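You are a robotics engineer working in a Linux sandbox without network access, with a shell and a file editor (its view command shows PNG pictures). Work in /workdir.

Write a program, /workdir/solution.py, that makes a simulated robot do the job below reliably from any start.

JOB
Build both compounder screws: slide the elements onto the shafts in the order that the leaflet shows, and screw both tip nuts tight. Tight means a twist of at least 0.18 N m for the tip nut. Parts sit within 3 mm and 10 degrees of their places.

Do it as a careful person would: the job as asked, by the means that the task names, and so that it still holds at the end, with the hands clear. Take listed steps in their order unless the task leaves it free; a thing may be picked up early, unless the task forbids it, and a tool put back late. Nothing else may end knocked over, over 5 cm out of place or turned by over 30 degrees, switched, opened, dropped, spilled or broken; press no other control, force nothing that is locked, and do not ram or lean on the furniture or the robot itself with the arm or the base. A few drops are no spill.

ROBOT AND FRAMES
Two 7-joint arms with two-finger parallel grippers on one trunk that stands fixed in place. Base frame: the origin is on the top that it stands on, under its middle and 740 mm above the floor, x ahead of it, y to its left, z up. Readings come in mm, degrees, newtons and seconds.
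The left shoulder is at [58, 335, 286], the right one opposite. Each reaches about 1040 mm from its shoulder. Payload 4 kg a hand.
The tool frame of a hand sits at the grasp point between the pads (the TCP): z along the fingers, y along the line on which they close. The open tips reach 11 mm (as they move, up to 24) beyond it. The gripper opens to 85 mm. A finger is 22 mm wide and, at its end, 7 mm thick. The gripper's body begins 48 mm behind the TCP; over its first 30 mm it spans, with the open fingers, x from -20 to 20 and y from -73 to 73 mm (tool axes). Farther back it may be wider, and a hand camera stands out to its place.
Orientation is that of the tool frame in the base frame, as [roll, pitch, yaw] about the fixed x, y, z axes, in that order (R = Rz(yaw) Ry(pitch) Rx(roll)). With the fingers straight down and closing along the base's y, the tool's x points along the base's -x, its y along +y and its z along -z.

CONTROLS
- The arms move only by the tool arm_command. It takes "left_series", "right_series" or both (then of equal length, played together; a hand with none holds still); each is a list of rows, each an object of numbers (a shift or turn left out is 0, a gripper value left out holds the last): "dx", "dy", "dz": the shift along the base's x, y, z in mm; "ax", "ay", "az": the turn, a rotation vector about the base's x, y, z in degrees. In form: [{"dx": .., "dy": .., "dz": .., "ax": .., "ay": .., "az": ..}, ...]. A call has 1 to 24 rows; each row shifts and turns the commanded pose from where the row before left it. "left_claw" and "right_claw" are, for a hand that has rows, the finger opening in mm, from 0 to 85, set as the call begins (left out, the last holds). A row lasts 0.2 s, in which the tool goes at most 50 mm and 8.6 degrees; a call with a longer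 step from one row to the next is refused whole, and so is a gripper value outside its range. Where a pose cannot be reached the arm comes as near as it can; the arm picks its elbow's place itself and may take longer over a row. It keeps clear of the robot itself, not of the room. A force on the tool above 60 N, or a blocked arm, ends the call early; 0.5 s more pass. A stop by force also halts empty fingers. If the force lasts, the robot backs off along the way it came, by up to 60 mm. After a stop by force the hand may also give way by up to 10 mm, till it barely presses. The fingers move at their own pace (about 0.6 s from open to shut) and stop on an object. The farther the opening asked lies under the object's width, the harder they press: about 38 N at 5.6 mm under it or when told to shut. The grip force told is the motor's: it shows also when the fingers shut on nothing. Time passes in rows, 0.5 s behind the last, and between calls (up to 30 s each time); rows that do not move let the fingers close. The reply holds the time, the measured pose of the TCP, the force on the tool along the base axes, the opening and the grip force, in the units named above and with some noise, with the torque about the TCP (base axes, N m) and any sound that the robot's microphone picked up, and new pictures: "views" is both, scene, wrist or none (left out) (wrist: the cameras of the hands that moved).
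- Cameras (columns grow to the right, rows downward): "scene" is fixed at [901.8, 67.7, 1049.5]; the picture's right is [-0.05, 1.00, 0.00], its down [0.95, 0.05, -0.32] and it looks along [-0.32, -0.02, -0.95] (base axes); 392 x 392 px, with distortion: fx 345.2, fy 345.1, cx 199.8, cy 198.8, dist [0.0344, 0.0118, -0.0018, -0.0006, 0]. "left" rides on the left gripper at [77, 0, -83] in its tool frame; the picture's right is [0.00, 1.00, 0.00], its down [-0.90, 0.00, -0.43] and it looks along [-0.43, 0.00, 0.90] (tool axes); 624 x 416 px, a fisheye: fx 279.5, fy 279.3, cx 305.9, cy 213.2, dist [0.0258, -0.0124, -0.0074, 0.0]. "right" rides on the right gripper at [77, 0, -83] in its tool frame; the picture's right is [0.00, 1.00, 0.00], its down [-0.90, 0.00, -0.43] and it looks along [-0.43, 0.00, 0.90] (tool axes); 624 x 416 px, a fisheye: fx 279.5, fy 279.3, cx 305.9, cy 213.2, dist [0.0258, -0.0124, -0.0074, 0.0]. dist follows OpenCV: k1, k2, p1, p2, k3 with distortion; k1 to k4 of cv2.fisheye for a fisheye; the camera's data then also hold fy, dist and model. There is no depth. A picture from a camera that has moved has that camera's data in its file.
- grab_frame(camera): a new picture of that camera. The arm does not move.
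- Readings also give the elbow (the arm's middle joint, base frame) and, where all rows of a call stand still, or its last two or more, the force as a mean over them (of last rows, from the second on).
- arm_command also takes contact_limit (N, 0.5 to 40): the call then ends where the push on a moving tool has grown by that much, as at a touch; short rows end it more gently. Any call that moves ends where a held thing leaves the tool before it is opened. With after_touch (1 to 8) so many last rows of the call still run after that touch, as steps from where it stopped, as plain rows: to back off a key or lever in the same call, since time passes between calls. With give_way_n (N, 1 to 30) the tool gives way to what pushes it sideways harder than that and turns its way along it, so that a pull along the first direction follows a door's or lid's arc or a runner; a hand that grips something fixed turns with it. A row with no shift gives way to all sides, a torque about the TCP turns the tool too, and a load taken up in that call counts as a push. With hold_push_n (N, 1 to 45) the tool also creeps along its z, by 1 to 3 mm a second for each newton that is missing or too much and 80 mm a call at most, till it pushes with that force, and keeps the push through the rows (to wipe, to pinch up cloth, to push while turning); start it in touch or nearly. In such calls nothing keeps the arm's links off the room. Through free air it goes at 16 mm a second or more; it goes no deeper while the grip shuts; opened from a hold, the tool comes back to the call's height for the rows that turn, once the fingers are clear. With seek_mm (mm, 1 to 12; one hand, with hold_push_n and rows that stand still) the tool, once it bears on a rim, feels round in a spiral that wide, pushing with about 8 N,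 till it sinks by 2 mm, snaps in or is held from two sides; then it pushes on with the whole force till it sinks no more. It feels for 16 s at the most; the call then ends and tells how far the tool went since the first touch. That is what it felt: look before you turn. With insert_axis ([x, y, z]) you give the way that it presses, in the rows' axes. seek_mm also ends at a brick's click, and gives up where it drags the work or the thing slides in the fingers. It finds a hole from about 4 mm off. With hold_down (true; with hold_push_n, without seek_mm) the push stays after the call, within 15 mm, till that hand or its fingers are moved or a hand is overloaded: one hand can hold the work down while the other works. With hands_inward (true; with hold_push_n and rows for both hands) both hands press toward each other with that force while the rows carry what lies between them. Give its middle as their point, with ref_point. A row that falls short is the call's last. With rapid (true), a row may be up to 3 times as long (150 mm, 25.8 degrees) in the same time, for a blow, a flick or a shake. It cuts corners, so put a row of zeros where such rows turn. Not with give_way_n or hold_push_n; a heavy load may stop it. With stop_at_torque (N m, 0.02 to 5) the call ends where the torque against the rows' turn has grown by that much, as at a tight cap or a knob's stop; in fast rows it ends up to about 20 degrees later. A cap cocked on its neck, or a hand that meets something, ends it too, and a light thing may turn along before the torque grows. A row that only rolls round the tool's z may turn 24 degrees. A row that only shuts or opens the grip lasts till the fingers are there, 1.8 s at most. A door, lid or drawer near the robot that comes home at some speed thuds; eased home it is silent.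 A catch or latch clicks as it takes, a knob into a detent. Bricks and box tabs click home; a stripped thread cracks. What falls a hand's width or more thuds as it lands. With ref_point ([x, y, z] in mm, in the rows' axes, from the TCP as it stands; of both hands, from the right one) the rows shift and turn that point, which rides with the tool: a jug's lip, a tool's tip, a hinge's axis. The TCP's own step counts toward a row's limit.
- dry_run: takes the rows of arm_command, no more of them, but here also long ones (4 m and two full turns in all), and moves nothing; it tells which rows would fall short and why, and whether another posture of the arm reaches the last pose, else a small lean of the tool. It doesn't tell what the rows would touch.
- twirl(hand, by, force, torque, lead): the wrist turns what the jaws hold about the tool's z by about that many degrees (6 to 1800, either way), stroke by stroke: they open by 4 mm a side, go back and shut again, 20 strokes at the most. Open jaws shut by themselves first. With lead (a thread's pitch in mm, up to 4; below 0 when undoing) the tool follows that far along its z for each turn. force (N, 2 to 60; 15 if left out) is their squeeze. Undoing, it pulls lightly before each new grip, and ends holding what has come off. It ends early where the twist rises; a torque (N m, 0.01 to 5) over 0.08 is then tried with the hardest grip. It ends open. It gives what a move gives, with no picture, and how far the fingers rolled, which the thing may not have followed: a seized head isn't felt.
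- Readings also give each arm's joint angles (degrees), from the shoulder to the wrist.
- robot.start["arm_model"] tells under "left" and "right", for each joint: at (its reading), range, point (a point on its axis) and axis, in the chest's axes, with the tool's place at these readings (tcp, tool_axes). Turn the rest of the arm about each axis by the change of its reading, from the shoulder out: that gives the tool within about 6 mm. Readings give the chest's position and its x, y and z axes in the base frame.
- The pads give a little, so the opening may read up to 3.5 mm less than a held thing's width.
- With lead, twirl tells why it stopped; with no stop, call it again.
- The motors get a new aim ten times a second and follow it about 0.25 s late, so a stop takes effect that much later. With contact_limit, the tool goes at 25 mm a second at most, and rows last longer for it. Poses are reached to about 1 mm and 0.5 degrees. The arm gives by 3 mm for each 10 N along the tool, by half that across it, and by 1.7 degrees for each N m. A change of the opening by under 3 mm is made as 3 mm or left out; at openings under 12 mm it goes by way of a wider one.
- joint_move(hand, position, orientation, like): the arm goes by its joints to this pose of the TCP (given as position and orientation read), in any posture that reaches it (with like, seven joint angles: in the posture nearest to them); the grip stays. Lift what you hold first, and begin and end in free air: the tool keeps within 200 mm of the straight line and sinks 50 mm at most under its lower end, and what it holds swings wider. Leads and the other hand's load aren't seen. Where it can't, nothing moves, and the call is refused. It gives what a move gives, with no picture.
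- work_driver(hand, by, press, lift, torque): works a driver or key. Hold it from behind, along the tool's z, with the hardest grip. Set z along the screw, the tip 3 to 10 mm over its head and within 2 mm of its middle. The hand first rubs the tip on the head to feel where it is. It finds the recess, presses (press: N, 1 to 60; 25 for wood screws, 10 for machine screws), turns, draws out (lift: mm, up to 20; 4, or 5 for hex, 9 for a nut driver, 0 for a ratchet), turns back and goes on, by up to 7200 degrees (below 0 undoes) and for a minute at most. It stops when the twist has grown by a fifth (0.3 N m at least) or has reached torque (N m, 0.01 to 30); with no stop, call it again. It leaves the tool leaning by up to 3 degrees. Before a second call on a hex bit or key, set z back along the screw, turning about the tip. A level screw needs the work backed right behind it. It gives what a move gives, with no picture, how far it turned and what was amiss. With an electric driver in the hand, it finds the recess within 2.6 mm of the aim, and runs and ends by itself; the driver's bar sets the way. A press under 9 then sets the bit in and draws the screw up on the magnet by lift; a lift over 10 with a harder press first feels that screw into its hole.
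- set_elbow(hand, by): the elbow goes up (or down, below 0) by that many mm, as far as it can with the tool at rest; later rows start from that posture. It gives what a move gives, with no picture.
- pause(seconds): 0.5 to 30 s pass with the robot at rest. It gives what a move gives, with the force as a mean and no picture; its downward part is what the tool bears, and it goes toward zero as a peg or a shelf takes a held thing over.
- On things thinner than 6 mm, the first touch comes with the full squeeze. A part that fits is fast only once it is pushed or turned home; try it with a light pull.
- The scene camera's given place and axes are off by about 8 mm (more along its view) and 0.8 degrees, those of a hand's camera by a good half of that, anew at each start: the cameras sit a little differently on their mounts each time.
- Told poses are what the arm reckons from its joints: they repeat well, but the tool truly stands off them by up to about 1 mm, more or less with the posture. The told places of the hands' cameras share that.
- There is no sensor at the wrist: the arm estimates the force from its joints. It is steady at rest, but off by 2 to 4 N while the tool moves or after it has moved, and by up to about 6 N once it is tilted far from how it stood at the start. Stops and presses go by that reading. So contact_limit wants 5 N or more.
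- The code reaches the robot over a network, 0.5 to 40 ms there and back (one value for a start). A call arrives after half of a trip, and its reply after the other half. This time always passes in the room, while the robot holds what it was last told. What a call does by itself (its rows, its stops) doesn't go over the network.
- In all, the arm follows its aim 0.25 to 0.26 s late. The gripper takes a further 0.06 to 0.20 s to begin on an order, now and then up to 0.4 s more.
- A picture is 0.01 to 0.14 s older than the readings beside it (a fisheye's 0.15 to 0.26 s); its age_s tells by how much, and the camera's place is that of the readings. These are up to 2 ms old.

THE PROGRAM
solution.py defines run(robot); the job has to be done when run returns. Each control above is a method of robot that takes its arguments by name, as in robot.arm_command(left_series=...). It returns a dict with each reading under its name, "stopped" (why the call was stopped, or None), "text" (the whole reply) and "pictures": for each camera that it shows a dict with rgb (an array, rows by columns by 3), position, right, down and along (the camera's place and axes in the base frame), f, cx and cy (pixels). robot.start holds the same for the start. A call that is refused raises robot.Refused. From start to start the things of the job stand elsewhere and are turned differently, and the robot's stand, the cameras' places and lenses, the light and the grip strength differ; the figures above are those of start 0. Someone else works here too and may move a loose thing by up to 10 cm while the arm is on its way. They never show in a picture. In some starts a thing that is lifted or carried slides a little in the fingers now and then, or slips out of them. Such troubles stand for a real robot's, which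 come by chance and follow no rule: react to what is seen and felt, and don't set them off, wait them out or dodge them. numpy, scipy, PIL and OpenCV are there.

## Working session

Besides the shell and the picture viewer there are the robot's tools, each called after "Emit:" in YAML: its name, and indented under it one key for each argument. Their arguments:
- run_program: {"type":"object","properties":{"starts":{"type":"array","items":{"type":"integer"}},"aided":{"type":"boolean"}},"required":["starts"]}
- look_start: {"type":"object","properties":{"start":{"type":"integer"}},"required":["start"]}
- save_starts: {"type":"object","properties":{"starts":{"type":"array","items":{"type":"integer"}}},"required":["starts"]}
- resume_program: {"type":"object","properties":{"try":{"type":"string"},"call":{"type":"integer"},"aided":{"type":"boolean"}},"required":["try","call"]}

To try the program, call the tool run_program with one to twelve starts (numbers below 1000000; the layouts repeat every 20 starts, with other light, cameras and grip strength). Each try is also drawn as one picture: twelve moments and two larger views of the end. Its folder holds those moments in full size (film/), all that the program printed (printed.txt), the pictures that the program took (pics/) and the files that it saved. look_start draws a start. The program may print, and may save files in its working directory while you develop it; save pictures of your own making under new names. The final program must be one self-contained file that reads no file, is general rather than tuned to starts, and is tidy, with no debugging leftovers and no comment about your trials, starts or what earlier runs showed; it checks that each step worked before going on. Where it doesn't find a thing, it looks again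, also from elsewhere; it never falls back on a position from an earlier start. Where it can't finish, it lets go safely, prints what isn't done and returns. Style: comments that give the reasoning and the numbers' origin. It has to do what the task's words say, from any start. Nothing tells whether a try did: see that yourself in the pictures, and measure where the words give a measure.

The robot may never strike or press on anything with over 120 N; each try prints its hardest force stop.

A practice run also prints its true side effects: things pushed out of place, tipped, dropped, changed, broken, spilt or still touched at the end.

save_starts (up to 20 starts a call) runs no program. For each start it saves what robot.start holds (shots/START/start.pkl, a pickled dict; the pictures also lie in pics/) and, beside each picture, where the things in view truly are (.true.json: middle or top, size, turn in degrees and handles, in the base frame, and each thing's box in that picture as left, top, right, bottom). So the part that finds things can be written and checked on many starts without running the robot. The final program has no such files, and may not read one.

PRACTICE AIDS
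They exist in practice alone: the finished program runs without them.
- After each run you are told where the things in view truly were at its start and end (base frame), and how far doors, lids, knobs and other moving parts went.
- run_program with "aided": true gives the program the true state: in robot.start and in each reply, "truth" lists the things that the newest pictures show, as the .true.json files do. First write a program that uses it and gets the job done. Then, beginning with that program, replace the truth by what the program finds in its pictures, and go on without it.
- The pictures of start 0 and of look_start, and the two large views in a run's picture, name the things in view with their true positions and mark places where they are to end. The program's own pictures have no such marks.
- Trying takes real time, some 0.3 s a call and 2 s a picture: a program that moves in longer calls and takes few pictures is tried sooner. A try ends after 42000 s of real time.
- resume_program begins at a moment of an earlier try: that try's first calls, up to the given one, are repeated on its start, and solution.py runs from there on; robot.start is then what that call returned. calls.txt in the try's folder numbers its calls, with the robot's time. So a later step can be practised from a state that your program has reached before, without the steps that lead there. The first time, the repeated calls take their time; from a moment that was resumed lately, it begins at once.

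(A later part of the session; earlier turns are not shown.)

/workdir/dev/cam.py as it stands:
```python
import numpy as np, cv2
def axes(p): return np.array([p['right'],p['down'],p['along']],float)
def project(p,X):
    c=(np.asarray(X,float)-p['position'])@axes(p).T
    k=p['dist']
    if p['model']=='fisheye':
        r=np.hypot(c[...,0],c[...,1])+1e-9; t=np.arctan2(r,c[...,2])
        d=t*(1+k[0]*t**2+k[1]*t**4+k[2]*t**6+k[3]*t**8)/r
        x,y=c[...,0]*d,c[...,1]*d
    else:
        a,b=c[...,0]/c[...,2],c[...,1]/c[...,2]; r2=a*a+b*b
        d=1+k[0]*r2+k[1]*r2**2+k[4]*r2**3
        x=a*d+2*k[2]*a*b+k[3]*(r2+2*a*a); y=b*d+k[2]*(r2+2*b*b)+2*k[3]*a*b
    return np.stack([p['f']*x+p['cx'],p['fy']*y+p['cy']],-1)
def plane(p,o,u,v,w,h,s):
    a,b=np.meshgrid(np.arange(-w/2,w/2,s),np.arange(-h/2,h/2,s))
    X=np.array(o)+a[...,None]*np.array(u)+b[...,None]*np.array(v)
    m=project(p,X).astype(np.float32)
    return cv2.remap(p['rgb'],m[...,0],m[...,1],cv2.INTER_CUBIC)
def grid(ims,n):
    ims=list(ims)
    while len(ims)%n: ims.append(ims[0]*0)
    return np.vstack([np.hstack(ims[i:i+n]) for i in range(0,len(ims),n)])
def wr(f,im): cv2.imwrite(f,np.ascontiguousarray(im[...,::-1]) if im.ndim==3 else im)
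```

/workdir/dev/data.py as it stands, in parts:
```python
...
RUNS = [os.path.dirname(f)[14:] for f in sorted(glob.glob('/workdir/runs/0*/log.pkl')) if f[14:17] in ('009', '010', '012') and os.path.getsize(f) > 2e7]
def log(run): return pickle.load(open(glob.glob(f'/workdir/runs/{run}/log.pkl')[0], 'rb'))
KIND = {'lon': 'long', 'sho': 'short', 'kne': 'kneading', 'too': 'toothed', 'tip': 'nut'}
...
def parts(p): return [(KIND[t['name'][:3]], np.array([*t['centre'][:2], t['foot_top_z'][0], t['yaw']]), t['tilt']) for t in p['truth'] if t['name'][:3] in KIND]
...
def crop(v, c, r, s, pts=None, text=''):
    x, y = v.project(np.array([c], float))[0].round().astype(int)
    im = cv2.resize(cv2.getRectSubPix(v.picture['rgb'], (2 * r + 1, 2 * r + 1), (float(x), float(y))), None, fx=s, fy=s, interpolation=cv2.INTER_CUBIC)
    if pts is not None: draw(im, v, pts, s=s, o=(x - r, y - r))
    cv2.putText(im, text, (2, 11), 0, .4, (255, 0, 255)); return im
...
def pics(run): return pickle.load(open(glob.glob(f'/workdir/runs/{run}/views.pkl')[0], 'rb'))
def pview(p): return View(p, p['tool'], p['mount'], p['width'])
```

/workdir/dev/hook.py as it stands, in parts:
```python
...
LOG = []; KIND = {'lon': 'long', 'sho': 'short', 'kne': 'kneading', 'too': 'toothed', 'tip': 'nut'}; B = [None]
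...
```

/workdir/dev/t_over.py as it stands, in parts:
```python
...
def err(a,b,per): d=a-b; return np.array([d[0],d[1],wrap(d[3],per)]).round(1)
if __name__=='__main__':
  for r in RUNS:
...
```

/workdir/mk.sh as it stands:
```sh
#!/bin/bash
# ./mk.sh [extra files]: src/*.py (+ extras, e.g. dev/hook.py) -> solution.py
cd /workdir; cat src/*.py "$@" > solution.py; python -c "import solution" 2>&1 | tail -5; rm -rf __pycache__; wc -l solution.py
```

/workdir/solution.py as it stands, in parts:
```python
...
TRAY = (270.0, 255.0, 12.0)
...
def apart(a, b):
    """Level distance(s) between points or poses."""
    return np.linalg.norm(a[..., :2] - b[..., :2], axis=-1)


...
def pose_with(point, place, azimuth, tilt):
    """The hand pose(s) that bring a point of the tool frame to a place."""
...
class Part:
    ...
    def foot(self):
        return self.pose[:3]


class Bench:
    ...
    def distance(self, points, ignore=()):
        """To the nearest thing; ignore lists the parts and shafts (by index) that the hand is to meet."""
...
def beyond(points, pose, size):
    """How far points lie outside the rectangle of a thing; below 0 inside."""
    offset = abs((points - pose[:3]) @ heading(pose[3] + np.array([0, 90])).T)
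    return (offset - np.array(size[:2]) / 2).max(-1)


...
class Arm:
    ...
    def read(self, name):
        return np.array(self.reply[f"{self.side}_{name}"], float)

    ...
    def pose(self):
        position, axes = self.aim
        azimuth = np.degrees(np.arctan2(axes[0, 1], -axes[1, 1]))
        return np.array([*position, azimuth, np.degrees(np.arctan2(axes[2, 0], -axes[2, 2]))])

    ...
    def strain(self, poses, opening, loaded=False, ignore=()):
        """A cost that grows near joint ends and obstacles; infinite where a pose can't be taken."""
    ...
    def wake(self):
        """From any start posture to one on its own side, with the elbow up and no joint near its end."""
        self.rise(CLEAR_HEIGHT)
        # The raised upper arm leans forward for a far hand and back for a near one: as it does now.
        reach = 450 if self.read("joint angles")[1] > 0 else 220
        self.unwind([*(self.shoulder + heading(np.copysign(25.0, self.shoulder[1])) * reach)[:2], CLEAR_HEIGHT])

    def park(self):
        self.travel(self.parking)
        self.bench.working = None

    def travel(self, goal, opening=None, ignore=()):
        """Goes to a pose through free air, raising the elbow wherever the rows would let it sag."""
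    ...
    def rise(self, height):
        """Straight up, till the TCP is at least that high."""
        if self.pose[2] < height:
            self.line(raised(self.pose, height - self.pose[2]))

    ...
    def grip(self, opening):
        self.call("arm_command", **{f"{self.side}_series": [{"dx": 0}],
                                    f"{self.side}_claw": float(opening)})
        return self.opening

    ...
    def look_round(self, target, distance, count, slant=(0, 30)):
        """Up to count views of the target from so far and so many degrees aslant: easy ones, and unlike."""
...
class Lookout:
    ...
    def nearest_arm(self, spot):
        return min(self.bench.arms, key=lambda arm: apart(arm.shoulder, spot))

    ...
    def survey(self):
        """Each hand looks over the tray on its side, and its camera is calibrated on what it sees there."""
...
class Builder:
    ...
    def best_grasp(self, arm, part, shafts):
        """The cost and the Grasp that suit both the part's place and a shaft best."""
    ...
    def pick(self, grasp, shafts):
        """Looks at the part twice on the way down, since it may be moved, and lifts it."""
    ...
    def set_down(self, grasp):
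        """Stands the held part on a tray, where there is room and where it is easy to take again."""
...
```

View /workdir/v/a.png

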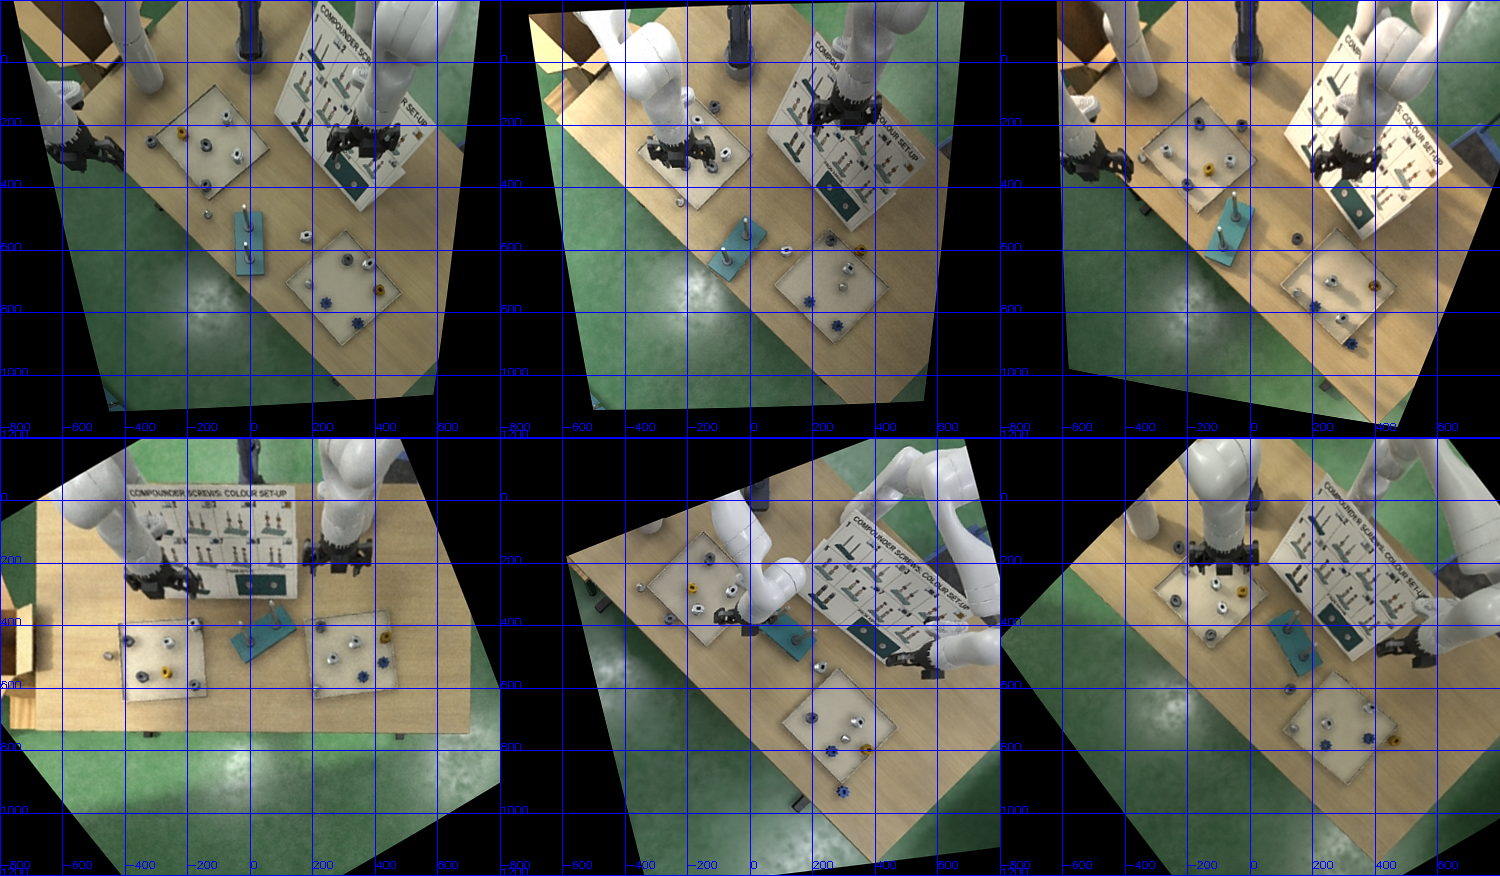

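```bash
cd /workdir
grep -n twirl runs/013_start463/calls.txt | cut -c1-200; tail -12 runs/013_start463/calls.txt | cut -c1-150; cat > dev/t_13.py <<'E'
from data import *
for run in RUNS:
    L = log(run); seen=set()
    for p in L:
        for t in p['truth']:
            if t['name'][:3] in KIND and t['tilt']>8 and t['foot_top_z'][0]<20 and (t['name'],t['tilt']) not in seen:
                seen.add((t['name'],t['tilt'])); print(run, {k:v for k,v in t.items() if k not in ('box',)})
E
cd dev && python t_13.py | cut -c1-330 | tail -12
```

```text
287:287 600.6 s twirl
288:288 672.4 s twirl
289:289 742.0 s twirl
290:290 810.5 s twirl
291:291 876.8 s twirl
286 538.3 s arm_command
287 600.6 s twirl
288 672.4 s twirl
289 742.0 s twirl
290 810.5 s twirl
291 876.8 s twirl
292 878.0 s arm_command
293 879.3 s arm_command
294 884.0 s arm_command
295 884.8 s set_elbow
296 885.5 s arm_command
297 889.2 s arm_command
009_start25 {'name': 'toothed mixing element', 'centre': [104.0, 193.0, 21.0], 'size': [35.0, 35.0, 16.0], 'yaw': -26.0, 'tilt': 35, 'foot_top_z': [3.0, 40.0]}
009_start25 {'name': 'short conveying element', 'centre': [154.0, 157.0, 22.0], 'size': [35.0, 35.0, 18.0], 'yaw': -100.0, 'tilt': 35, 'foot_top_z': [2.0, 43.0]}
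009_start25 {'name': 'tip nut', 'centre': [132.0, 180.0, 24.0], 'size': [27.0, 27.0, 27.0], 'yaw': 17.0, 'tilt': 35, 'foot_top_z': [2.0, 46.0]}
009_start25 {'name': 'toothed mixing element', 'centre': [106.0, 195.0, 21.0], 'size': [35.0, 35.0, 16.0], 'yaw': -27.0, 'tilt': 34, 'foot_top_z': [3.0, 40.0]}
009_start25 {'name': 'short conveying element', 'centre': [155.0, 159.0, 22.0], 'size': [35.0, 35.0, 18.0], 'yaw': -101.0, 'tilt': 34, 'foot_top_z': [2.0, 43.0]}
009_start25 {'name': 'tip nut', 'centre': [134.0, 182.0, 24.0], 'size': [27.0, 27.0, 27.0], 'yaw': 16.0, 'tilt': 34, 'foot_top_z': [2.0, 45.0]}
010_start46 {'name': 'short conveying element', 'centre': [251.0, 58.0, 17.0], 'size': [35.0, 35.0, 18.0], 'yaw': 59.0, 'tilt': 90, 'foot_top_z': [-2.0, 37.0]}
012_start162 {'name': 'toothed mixing element', 'centre': [784.0, 395.0, 16.0], 'size': [35.0, 35.0, 16.0], 'yaw': -117.0, 'tilt': 14, 'foot_top_z': [3.0, 29.0]}
012_start204 {'name': 'kneading block', 'centre': [488.0, 187.0, 17.0], 'size': [35.0, 35.0, 25.0], 'yaw': 149.0, 'tilt': 90, 'foot_top_z': [-5.0, 40.0]}
012_start270 {'name': 'kneading block', 'centre': [420.0, -5.0, 17.0], 'size': [35.0, 35.0, 25.0], 'yaw': -64.0, 'tilt': 90, 'foot_top_z': [-3.0, 38.0]}
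012_start270 {'name': 'toothed mixing element', 'centre': [618.0, 205.0, 17.0], 'size': [35.0, 35.0, 16.0], 'yaw': 135.0, 'tilt': 19, 'foot_top_z': [4.0, 31.0]}
012_start313 {'name': 'short conveying element', 'centre': [452.0, -214.0, 13.0], 'size': [35.0, 35.0, 18.0], 'yaw': -7.0, 'tilt': 180, 'foot_top_z': [4.0, 22.0]}
```

```bash
cd /workdir && cat > dev/e_nut.py <<'E'

def run(robot):
    def show(n, r):
        print(n, round(r['time_s']), r['left_position'], 'M', r['left_moment'], 'w', r['left_gripper_width'], 'f', r['left_finger_force'], 'q7', r['left_joint angles'][6], r.get('fingers rolled'), r.get('strokes'), r['stopped'])
    for tq, by in ((0.12, 500), (0.18, 90), (0.2, 90), (0.22, 90), (0.24, 90), (0.26, 90)):
        r = robot.twirl(hand='left', by=by, force=20, torque=tq, lead=1.25); show(tq, r)
    print(r['text'][-700:])
    r = robot.pause(seconds=1); show('rest', r)
    r = robot.arm_command(left_series=[{'dx': 0}], left_claw=0); show('grip', r)
    r = robot.pause(seconds=1); show('rest', r)
    for i in range(5):
        r = robot.arm_command(left_series=[{'az': -1}] * 3 + [{'dx': 0}] * 3); show('turn', r)
    r = robot.arm_command(left_series=[{'dx': 0}], left_claw=40); show('open', r)
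    r = robot.pause(seconds=1); show('rest', r)
E
cp dev/e_nut.py solution.py
```

```text
(no output)
```

Emit:
resume_program:
  try: "013_start463"
  call: 288

```text
start 463: the program ran to its end; ended at 838 s after 16 calls; force stops 0; side effects: none; picture: runs/014_start463/film.png
truly, at the start (base frame, mm): screw shaft stand middle [544.0, -59.0, 88.0], turned -24.0 degrees; long conveying element middle [289.0, -251.0, 19.0], turned -72.0 degrees; long conveying element middle [702.0, 258.0, 19.0], turned 59.0 degrees; short conveying element middle [202.0, -152.0, 13.0], turned -136.0 degrees; short conveying element middle [206.0, -18.0, 9.0], turned -75.0 degrees; kneading block middle [349.0, -122.0, 17.0], turned -48.0 degrees; kneading block middle [718.0, 392.0, 17.0], turned 45.0 degrees; long conveying element middle [324.0, -55.0, 19.0], turned -94.0 degrees; long conveying element middle [818.0, 288.0, 19.0], turned 121.0 degrees; toothed mixing element middle [779.0, 206.0, 12.0], turned -150.0 degrees; toothed mixing element middle [897.0, 320.0, 8.0], turned -76.0 degrees; short conveying element middle [566.0, 153.0, 9.0], turned 76.0 degrees; short conveying element middle [394.0, -190.0, 13.0], turned -111.0 degrees; tip nut middle [733.0, 152.0, 18.0], turned 149.0 degrees; tip nut middle [306.0, -333.0, 14.0], turned -45.0 degrees; compounder screw leaflet middle [345.0, 316.0, 133.0], turned 36.0 degrees
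truly, at the end (base frame, mm): screw shaft stand middle [544.0, -59.0, 88.0], turned -24.0 degrees; long conveying element middle [590.0, -79.0, 43.0], turned 158.0 degrees; long conveying element middle [499.0, -39.0, 116.0], turned 156.0 degrees; short conveying element middle [499.0, -39.0, 156.0], turned -29.0 degrees; short conveying element middle [498.0, -39.0, 67.0], turned -22.0 degrees; kneading block middle [499.0, -39.0, 88.0], turned -24.0 degrees; kneading block middle [590.0, -79.0, 89.0], turned -22.0 degrees; long conveying element middle [498.0, -39.0, 43.0], turned 158.0 degrees; long conveying element middle [590.0, -79.0, 116.0], turned 153.0 degrees; toothed mixing element middle [499.0, -39.0, 139.0], turned 153.0 degrees; toothed mixing element middle [590.0, -79.0, 139.0], turned 156.0 degrees; short conveying element middle [590.0, -79.0, 156.0], turned -24.0 degrees; short conveying element middle [590.0, -79.0, 67.0], turned -23.0 degrees; tip nut middle [733.0, 152.0, 18.0], turned 150.0 degrees; tip nut middle [499.0, -39.0, 178.0], turned -58.0 degrees; first element tray middle [297.0, -152.0, 6.0], turned 41.0 degrees
0.12 715 [498.5, -39.2, 188.9] M [0.07, -0.01, 0.0] w 40.9 f 0.0 q7 89.5 330.0 4 the twist at the wrist rose to the torque asked for
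0.18 726 [498.0, -39.4, 188.9] M [0.11, -0.23, -0.01] w 40.9 f 0.1 q7 97.9 2.0 2 the twist at the wrist rose to the torque asked for
0.2 738 [497.7, -39.6, 189.1] M [0.04, -0.25, -0.05] w 40.9 f 0.1 q7 100.7 2.0 2 the twist at the wrist rose to the torque asked for
0.22 769 [500.2, -39.2, 188.9] M [0.17, -0.15, -0.03] w 40.3 f 0.0 q7 131.5 90.0 4 None
0.24 806 [499.7, -38.7, 189.4] M [0.08, -0.16, -0.08] w 40.9 f 0.1 q7 114.7 90.0 4 None
0.26 823 [498.6, -39.1, 189.2] M [0.2, -0.12, -0.02] w 41.2 f 0.0 q7 141.3 90.0 2 None
, -1.4, 0.5]
left_mean force: [-1.11, -1.39, 0.49]
left_moment: [0.2, -0.12, -0.02]
left_gripper_width: 41.2
left_finger_force: 0.0
left_joint angles: [19.8, 47.5, -43.2, 68.1, 31.7, 75.1, 141.3]
left_elbow: [352.0, 231.9, 573.0]
right_position: [449.6, -539.4, 350.2]
right_orientation: [179.8, -0.2, -30.2]
right_contact_force: [-0.4, -0.3, 0.4]
right_mean force: [-0.36, -0.26, 0.35]
right_moment: [-0.11, -0.06, 0.14]
right_gripper_width: 47.6
right_finger_force: 0.2
right_joint angles: [-18.4, 17.7, 14.2, 77.5, -4.1, 85.1, 2.2]
right_elbow: [180.9, -375.9, 686.1]
chest position: [0.0, 0.0, 285.8]
chest axes: [[1.0, 0.0, 0.0], [0.0, 1.0, 0.0], [0.0, 0.0, 1.0]]
fingers rolled: 90.0
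strokes: 2
rest 825 [498.6, -39.1, 189.2] M [0.19, -0.12, -0.01] w 41.2 f 0.0 q7 141.3 None None None
grip 826 [498.6, -39.1, 189.2] M [0.2, -0.09, 0.07] w 26.4 f 19.8 q7 141.3 None None None
rest 827 [498.6, -39.1, 189.2] M [0.18, -0.19, -0.06] w 26.4 f 19.6 q7 141.3 None None None
turn 829 [498.8, -39.2, 189.2] M [0.16, -0.17, 0.16] w 26.4 f 19.6 q7 143.6 None None None
turn 831 [498.7, -39.2, 189.2] M [0.25, -0.15, 0.19] w 26.7 f 19.8 q7 146.3 None None None
turn 832 [498.9, -39.3, 189.2] M [0.28, -0.25, 0.14] w 26.7 f 19.4 q7 149.0 None None None
turn 834 [498.9, -39.3, 189.2] M [0.2, -0.24, 0.09] w 26.7 f 20.0 q7 151.8 None None None
turn 836 [498.8, -39.2, 189.1] M [0.35, -0.18, 0.01] w 26.7 f 20.2 q7 154.5 None None None
open 837 [498.8, -39.3, 189.0] M [0.23, -0.14, -0.04] w 40.0 f 0.1 q7 154.5 None None None
rest 838 [498.8, -39.3, 189.1] M [0.23, -0.13, -0.04] w 40.0 f 0.1 q7 154.5 None None None
```

```bash
cd /workdir
cat > dev/e_drop.py <<'E'

def _run(robot):
    b = Builder(robot); bench = b.bench
    for arm in bench.arms: arm.wake()
    for arm in bench.arms: arm.park()
    b.lookout.survey()
    rng = np.random.default_rng(int(robot.start['left_position'][0] * 10) % 1000)
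    pickle.dump(dict(trays=bench.trays, stand=bench.stand, leaflet=bench.leaflet), open('bench.pkl', 'wb'))
    def truth():
        return [t for t in arm.reply.get('truth', []) if t['name'][:3] in KIND]
    todo = sorted(bench.parts, key=lambda p: (b.lookout.nearest_arm(p.foot).side, p.kind != 'nut'))
    for part in todo:
        try:
            arm = b.lookout.nearest_arm(part.foot)
            cost, g = b.best_grasp(arm, part, [])
            if not np.isfinite(cost): continue
            g = b.pick(g, [])
            spots = np.c_[part.foot[:2] + rng.uniform(-130, 130, (600, 2)), np.full(600, rng.choice([35, 45, 80]))]
            ok = (np.min([beyond(spots, t, TRAY) for t in bench.trays], 0) < 45) & (bench.distance(spots * [1, 1, 0]) > 30)
            spots = spots[ok]
            poses = pose_with(g.point, spots, rng.uniform(0, 360, len(spots)), min(g.tilt + 62, 65))
            cost = arm.strain(poses, 60, True)
            if not np.isfinite(cost.min()):
                b.set_down(g); continue
            i = np.argmin(np.maximum(cost, 0.3)); spot = spots[i]
            arm.travel(poses[i])
        except Lost as e:
            if 'slipped' not in str(e): continue
            spot = e.spot
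        except Setback as e:
            if not arm.held: continue
            spot = arm.pose[:3]
        arm.held = None; arm.grip(60); arm.rise(110)
        arm.look_round(spot * [1, 1, 0], 270, 1)
        cands = [t for t in truth() if KIND[t['name'][:3]] == part.kind and all(apart(np.array(t['centre']), p.foot) > 8 for p in bench.parts)]
        if not cands: print('GONE', part.kind); continue
        t = cands[0]; c = np.array(t['centre'])
        print('DROP', part.kind, spot.round(), c, t['tilt'], t['yaw'])
        bench.parts.append(Part(part.kind, np.r_[c[:2], 10, 0]))
        if 8 < t['tilt'] < 172:
            for name, views in (('far', lambda: arm.look_round(c * [1, 1, 0] + [*rng.uniform(-50, 50, 2), 0], 270, 4)), ('close', lambda: arm.look_round(c, 190, 6, (25, 45)))):
                n = len(LOG); views()
                for p in LOG[n:]: p['tag'] = name; p['target'] = t
E
cat dev/hook.py dev/e_drop.py > /tmp/h.py && bash mk.sh /tmp/h.py && python -c "import ast;ast.parse(open('solution.py').read())"
```

```text
1464 solution.py
```

Emit:
run_program:
  starts: [507,524,546,569]
  aided: true

```text
start 507: the program ran to its end; ended at 740 s after 384 calls; force stops 0; side effects: none; picture: runs/015_start507/film.png
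truly, at the start (base frame, mm): screw shaft stand middle [431.0, 35.0, 88.0], turned -56.0 degrees; long conveying element middle [462.0, -264.0, 19.0], turned -76.0 degrees; long conveying element middle [509.0, 256.0, 19.0], turned -124.0 degrees; short conveying element middle [569.0, -349.0, 13.0], turned 78.0 degrees; short conveying element middle [455.0, -395.0, 13.0], turned 100.0 degrees; kneading block middle [556.0, -270.0, 17.0], turned 6.0 degrees; kneading block middle [440.0, 422.0, 17.0], turned 134.0 degrees; long conveying element middle [405.0, -182.0, 19.0], turned -55.0 degrees; long conveying element middle [457.0, 326.0, 19.0], turned 62.0 degrees; toothed mixing element middle [563.0, 353.0, 12.0], turned -32.0 degrees; toothed mixing element middle [517.0, 417.0, 12.0], turned -134.0 degrees; short conveying element middle [406.0, 217.0, 13.0], turned 126.0 degrees; short conveying element middle [594.0, -181.0, 13.0], turned 122.0 degrees; tip nut middle [601.0, 210.0, 18.0], turned -76.0 degrees; tip nut middle [502.0, -461.0, 14.0], turned -54.0 degrees; compounder screw leaflet middle [218.0, -71.0, 133.0], turned 90.0 degrees
truly, at the end (base frame, mm): screw shaft stand middle [431.0, 35.0, 88.0], turned -56.0 degrees; long conveying element middle [549.0, -188.0, 19.0], turned 26.0 degrees; long conveying element middle [627.0, 392.0, 15.0], turned 153.0 degrees; short conveying element middle [613.0, -341.0, 21.0], turned -13.0 degrees; short conveying element middle [581.0, -388.0, 13.0], turned 81.0 degrees; kneading block middle [674.0, -363.0, 13.0], turned -44.0 degrees; kneading block middle [525.0, 551.0, 13.0], turned 92.0 degrees; long conveying element middle [495.0, -296.0, 21.0], turned -149.0 degrees; long conveying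 element middle [544.0, 261.0, 21.0], turned -8.0 degrees; toothed mixing element middle [653.0, 227.0, 8.0], turned -178.0 degrees; toothed mixing element middle [610.0, 486.0, 19.0], turned 30.0 degrees; short conveying element middle [512.0, 162.0, 17.0], turned 151.0 degrees; short conveying element middle [650.0, -178.0, 9.0], turned -149.0 degrees; tip nut middle [653.0, 178.0, 14.0], turned -70.0 degrees; tip nut middle [557.0, -502.0, 11.0], turned -164.0 degrees; first element tray middle [512.0, -287.0, 6.0], turned 94.0 degrees
truly, parts that move: near end flap turns from 0 (shut) to 170 (open) degrees: 150 at the start, 150 to 150 on the way, 150 at the end

start 524: the program ran to its end; ended at 825 s after 502 calls; force stops 0; side effects: none; picture: runs/015_start524/film.png
truly, at the start (base frame, mm): screw shaft stand middle [412.0, 89.0, 88.0], turned -143.0 degrees; long conveying element middle [379.0, -182.0, 19.0], turned -74.0 degrees; long conveying element middle [625.0, 302.0, 19.0], turned -139.0 degrees; short conveying element middle [267.0, -46.0, 13.0], turned -69.0 degrees; short conveying element middle [161.0, -141.0, 13.0], turned -17.0 degrees; kneading block middle [429.0, -133.0, 17.0], turned -47.0 degrees; kneading block middle [849.0, 326.0, 17.0], turned 59.0 degrees; long conveying element middle [308.0, -153.0, 19.0], turned 113.0 degrees; long conveying element middle [700.0, 331.0, 19.0], turned -125.0 degrees; toothed mixing element middle [640.0, 360.0, 12.0], turned 132.0 degrees; toothed mixing element middle [822.0, 184.0, 8.0], turned 164.0 degrees; short conveying element middle [595.0, 237.0, 13.0], turned 99.0 degrees; short conveying element middle [260.0, -197.0, 13.0], turned -56.0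 degrees; tip nut middle [751.0, 158.0, 18.0], turned 106.0 degrees; tip nut middle [247.0, -335.0, 14.0], turned -64.0 degrees; compounder screw leaflet middle [323.0, 292.0, 133.0], turned 44.0 degrees
truly, at the end (base frame, mm): screw shaft stand middle [412.0, 89.0, 88.0], turned -143.0 degrees; long conveying element middle [518.0, -186.0, 17.0], turned -149.0 degrees; long conveying element middle [724.0, 384.0, 21.0], turned 138.0 degrees; short conveying element middle [267.0, -46.0, 13.0], turned -69.0 degrees; short conveying element middle [160.0, -141.0, 13.0], turned -17.0 degrees; kneading block middle [402.0, -18.0, 17.0], turned -130.0 degrees; kneading block middle [785.0, 303.0, 17.0], turned 56.0 degrees; long conveying element middle [335.0, -132.0, 19.0], turned 97.0 degrees; long conveying element middle [664.0, 257.0, 21.0], turned -2.0 degrees; toothed mixing element middle [665.0, 471.0, 17.0], turned 84.0 degrees; toothed mixing element middle [764.0, 70.0, 8.0], turned 129.0 degrees; short conveying element middle [509.0, 174.0, 9.0], turned -74.0 degrees; short conveying element middle [260.0, -197.0, 13.0], turned -51.0 degrees; tip nut middle [765.0, 258.0, 15.0], turned -6.0 degrees; tip nut middle [305.0, -256.0, 15.0], turned -120.0 degrees; first element tray middle [283.0, -148.0, 6.0], turned 45.0 degrees

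start 546: the program ran to its end; ended at 784 s after 439 calls; force stops 0; side effects: cs long31 on the floor; picture: runs/015_start546/film.png
truly, at the start (base frame, mm): screw shaft stand middle [443.0, 153.0, 88.0], turned 36.0 degrees; long conveying element middle [181.0, -152.0, 19.0], turned 144.0 degrees; long conveying element middle [642.0, 136.0, 15.0], turned 178.0 degrees; short conveying element middle [305.0, -206.0, 13.0], turned 76.0 degrees; short conveying element middle [410.0, -224.0, 9.0], turned -10.0 degrees; kneading block middle [274.0, -77.0, 17.0], turned -132.0 degrees; kneading block middle [793.0, 332.0, 17.0], turned -30.0 degrees; long conveying element middle [419.0, -150.0, 19.0], turned 34.0 degrees; long conveying element middle [708.0, 336.0, 19.0], turned 72.0 degrees; toothed mixing element middle [759.0, 191.0, 12.0], turned -43.0 degrees; toothed mixing element middle [869.0, 288.0, 12.0], turned 143.0 degrees; short conveying element middle [729.0, 246.0, 13.0], turned -120.0 degrees; short conveying element middle [227.0, -107.0, 13.0], turned 172.0 degrees; tip nut middle [726.0, 148.0, 18.0], turned -73.0 degrees; tip nut middle [123.0, -170.0, 18.0], turned 107.0 degrees; first element tray middle [270.0, -160.0, 6.0], turned 46.0 degrees
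truly, at the end (base frame, mm): screw shaft stand middle [443.0, 153.0, 88.0], turned 36.0 degrees; long conveying element middle [155.0, -2.0, 15.0], turned -113.0 degrees; long conveying element middle [500.0, 45.0, 17.0], turned -174.0 degrees; short conveying element middle [305.0, -206.0, 13.0], turned 65.0 degrees; short conveying element middle [486.0, -153.0, 17.0], turned -142.0 degrees; kneading block middle [495.0, 11.0, 17.0], turned 25.0 degrees; kneading block middle [840.0, 412.0, 17.0], turned -145.0 degrees; long conveying element middle [532.0, -171.0, 17.0], turned 24.0 degrees; toothed mixing element middle [757.0, 178.0, 12.0], turned -113.0 degrees; toothed mixing element middle [786.0, 284.0, 12.0], turned 19.0 degrees; short conveying element middle [605.0, 165.0, 9.0], turned -169.0 degrees; short conveying element middle [300.0, 105.0, 17.0], turned -79.0 degrees; tip nut middle [674.0, 351.0, 18.0], turned 106.0 degrees; tip nut middle [123.0, -170.0, 18.0], turned 107.0 degrees; first element tray middle [270.0, -160.0, 6.0], turned 46.0 degrees; compounder screw leaflet middle [244.0, 235.0, 133.0], turned 40.0 degrees

start 569: the program ran to its end; ended at 886 s after 450 calls; force stops 0; side effects: none; picture: runs/015_start569/film.png
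truly, at the start (base frame, mm): screw shaft stand middle [430.0, 102.0, 88.0], turned 48.0 degrees; long conveying element middle [171.0, -107.0, 19.0], turned -84.0 degrees; long conveying element middle [585.0, 146.0, 15.0], turned -29.0 degrees; short conveying element middle [281.0, -254.0, 13.0], turned 161.0 degrees; short conveying element middle [127.0, -153.0, 13.0], turned 158.0 degrees; kneading block middle [287.0, -34.0, 17.0], turned -130.0 degrees; kneading block middle [758.0, 522.0, 13.0], turned -23.0 degrees; long conveying element middle [286.0, -131.0, 19.0], turned 27.0 degrees; long conveying element middle [767.0, 216.0, 19.0], turned 1.0 degrees; toothed mixing element middle [751.0, 304.0, 12.0], turned 172.0 degrees; toothed mixing element middle [817.0, 334.0, 12.0], turned 30.0 degrees; short conveying element middle [697.0, 189.0, 13.0], turned 172.0 degrees; short conveying element middle [401.0, -128.0, 13.0], turned 39.0 degrees; tip nut middle [694.0, 366.0, 18.0], turned -51.0 degrees; tip nut middle [297.0, -334.0, 14.0], turned -127.0 degrees; compounder screw leaflet middle [332.0, 306.0, 133.0], turned 56.0 degrees
truly, at the end (base frame, mm): screw shaft stand middle [430.0, 102.0, 88.0], turned 48.0 degrees; long conveying element middle [171.0, -108.0, 19.0], turned -81.0 degrees; long conveying element middle [673.0, 168.0, 19.0], turned 35.0 degrees; short conveying element middle [280.0, -255.0, 13.0], turned 162.0 degrees; short conveying element middle [158.0, -32.0, 9.0], turned -28.0 degrees; kneading block middle [286.0, -35.0, 17.0], turned -127.0 degrees; kneading block middle [644.0, 367.0, 21.0], turned -147.0 degrees; long conveying element middle [392.0, -19.0, 17.0], turned -109.0 degrees; long conveying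 element middle [711.0, 126.0, 21.0], turned -131.0 degrees; toothed mixing element middle [725.0, 252.0, 21.0], turned 7.0 degrees; toothed mixing element middle [915.0, 290.0, 14.0], turned -36.0 degrees; short conveying element middle [797.0, 156.0, 17.0], turned 28.0 degrees; short conveying element middle [394.0, -109.0, 21.0], turned -150.0 degrees; tip nut middle [689.0, 264.0, 15.0], turned -31.0 degrees; tip nut middle [519.0, -135.0, 14.0], turned 35.0 degrees; first element tray middle [278.0, -151.0, 6.0], turned 44.0 degrees
```

```bash
cd /workdir && grep -h "DROP\|GONE\|CRASH\|RAISED" runs/015_start*/printed.txt | cut -c1-170 | grep -v "^[0-9]* pick.*not where"; cat > dev/t_15.py <<'E'
from data import *
def cases():
    for run in sorted(glob.glob('/workdir/runs/015_start*')):
        run = os.path.basename(run); L = pics(run); out = {}
        for p in L:
            if 'target' in p: out.setdefault(str(p['target']['centre']), dict(run=run, t=p['target'], far=[], close=[]))[p['tag']].append(p)
        for c in out.values():
            near = [t for t in c['close'][-1]['truth'] if t['name'] == c['t']['name']] if c['close'] else []
            if near:
                c['t2'] = min(near, key=lambda t: np.linalg.norm(np.subtract(t['centre'], c['t']['centre'])))
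                yield c
if __name__ == '__main__':
    C = list(cases()); pickle.dump(C, open('/workdir/dev/tipped.pkl', 'wb'))
    ims = []
    for i, c in enumerate(C):
        t = c['t2']
        row = [crop(pview(p), t['centre'], 45, 2, text=f"{i} {t['name'][:5]} {t['tilt']}") for p in c['close'][::2][:3] + c['far'][:1]]
        ims += (row + [row[0] * 0] * 4)[:4]
    wr('/workdir/v/a.png', grid(ims[:56], 8)); wr('/workdir/v/b.png', grid(ims[56:], 8)); print(len(C))
E
cd dev && python t_15.py | tail
```

```text
DROP nut [653. 198.  45.] [653. 178.  14.] 0 -70.0
DROP long [635. 307.  80.] [627. 392.  15.] 180 153.0
DROP long [541. 239.  80.] [544. 261.  21.] 90 -8.0
DROP short [524. 137.  45.] [512. 162.  17.] 90 151.0
DROP kneading [562. 493.  80.] [525. 551.  13.] 180 92.0
DROP toothed [612. 478.  45.] [610. 486.  19.] 65 30.0
DROP toothed [631. 233.  35.] [653. 227.   8.] 0 -178.0
DROP nut [ 564. -448.   35.] [ 557. -502.   11.] 133 -164.0
516 check (nut[733.8, -25.8, 0.0, 135.0]/0.10/0 (v) (12 12 0 90)) RAISED Lost('the nut part is not where it was seen')
DROP long [ 537. -142.   45.] [ 549. -188.   19.] 180 26.0
DROP long [ 480. -274.   45.] [ 495. -296.   21.] 90 -149.0
DROP short [ 580. -398.   45.] [ 581. -388.   13.] 0 81.0
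DROP short [ 638. -330.   45.] [ 613. -341.   21.] 90 -13.0
DROP short [ 651. -186.   45.] [ 650. -178.    9.] 0 -149.0
DROP kneading [ 672. -293.   80.] [ 674. -363.   13.] 180 -44.0
DROP nut [778. 234.  45.] [765. 258.  15.] 133 -6.0
222 check (nut[364.4, 31.7, 16.0, 22.5]/0.10/0 (v v) (1.50 1.50 0 5)) RAISED Lost('the nut part is not where it was seen')
DROP long [733. 400.  80.] [724. 384.  21.] 90 138.0
DROP long [669. 236.  45.] [664. 257.  21.] 90 -2.0
DROP short [533. 211.  80.] [509. 174.   9.] 0 -74.0
405 check (kneading[847.6, 325.8, 4.0, 58.2]/0.52/0 (v) (12 12 0 90)) RAISED Lost('the kneading part is not where it was seen')
DROP toothed [661. 467.  45.] [665. 471.  17.] 36 84.0
DROP toothed [755.  86.  35.] [764.  70.   8.] 0 129.0
DROP nut [ 331. -271.  211.] [ 305. -256.   15.] 133 -120.0
DROP long [ 380. -116.   92.] [ 335. -132.   19.] 0 97.0
DROP long [ 502. -158.   45.] [ 518. -186.   17.] 90 -149.0
702 pick (<r short[159.9, -141.1, 4.0, 161.9]/0.52/0 az100 t-30 l4 sNone f0.0> ()) RAISED Setback('the right arm did not get there: out of reach')
DROP short [ 262. -197.   90.] [ 260. -197.   13.] 0 -51.0
732 pick (<r short[266.2, -46.5, 4.0, 111.9]/0.49/0 az300 t10 l4 sNone f0.0> ()) RAISED Setback('the right arm did not get there: out of reach')
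DROP kneading [386.  -4.  45.] [402. -18.  17.] 90 -130.0
DROP nut [634. 198.  80.] [675. 348.  18.] 92 102.0
DROP long [722.  62.  45.] [495.  41.  17.] 90 -169.0
DROP long [811. 394.  45.] [1002.  891. -725.] 0 42.0
DROP short [611. 193.  35.] [605. 165.   9.] 0 -169.0
DROP kneading [854. 394.  45.] [840. 412.  17.] 90 -145.0
DROP toothed [750. 185.  35.] [757. 178.  12.] 0 -113.0
DROP toothed [744. 319.  80.] [786. 284.  12.] 180 19.0
462 check (nut[110.9, -173.2, 4.0, 11.2]/0.22/0 (v v) (1.50 1.50 0 5)) RAISED Lost('the nut part is not where it was seen')
DROP long [199. -22.  80.] [155.  -2.  15.] 0 -113.0
DROP long [ 509. -144.   45.] [ 529. -171.   17.] 90 23.0
DROP short [ 307. -206.   90.] [ 305. -206.   13.] 0 65.0
DROP short [ 489. -128.   80.] [ 486. -153.   17.] 90 -142.0
DROP short [302.   2.  80.] [300. 105.  17.] 90 -79.0
DROP kneading [378. -68.  80.] [495.  11.  17.] 90 25.0
DROP nut [698. 290.  45.] [689. 264.  15.] 133 -31.0
DROP long [687. 119.  80.] [674. 168.  19.] 180 35.0
DROP long [883. 298.  45.] [710. 125.  21.] 90 -131.0
DROP short [806. 142.  35.] [797. 156.  17.] 90 28.0
DROP kneading [749. 407.  80.] [644. 367.  21.] 90 -147.0
DROP toothed [903. 293.  45.] [915. 290.  14.] 24 -36.0
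DROP toothed [726. 236.  80.] [725. 252.  21.] 90 7.0
DROP nut [ 425. -220.   35.] [ 519. -135.   14.] 90 35.0
DROP long [348. -33.  45.] [392. -19.  17.] 90 -109.0
DROP long [ 175. -108.   97.] [ 171. -108.   19.] 0 -81.0
DROP short [190. -28.  35.] [158. -32.   9.] 0 -28.0
DROP short [ 282. -255.   89.] [ 280. -255.   13.] 0 162.0
DROP short [394. -87.  35.] [ 394. -109.   21.] 90 -150.0
DROP kneading [288. -35.  90.] [286. -35.  17.] 0 -127.0
28
```

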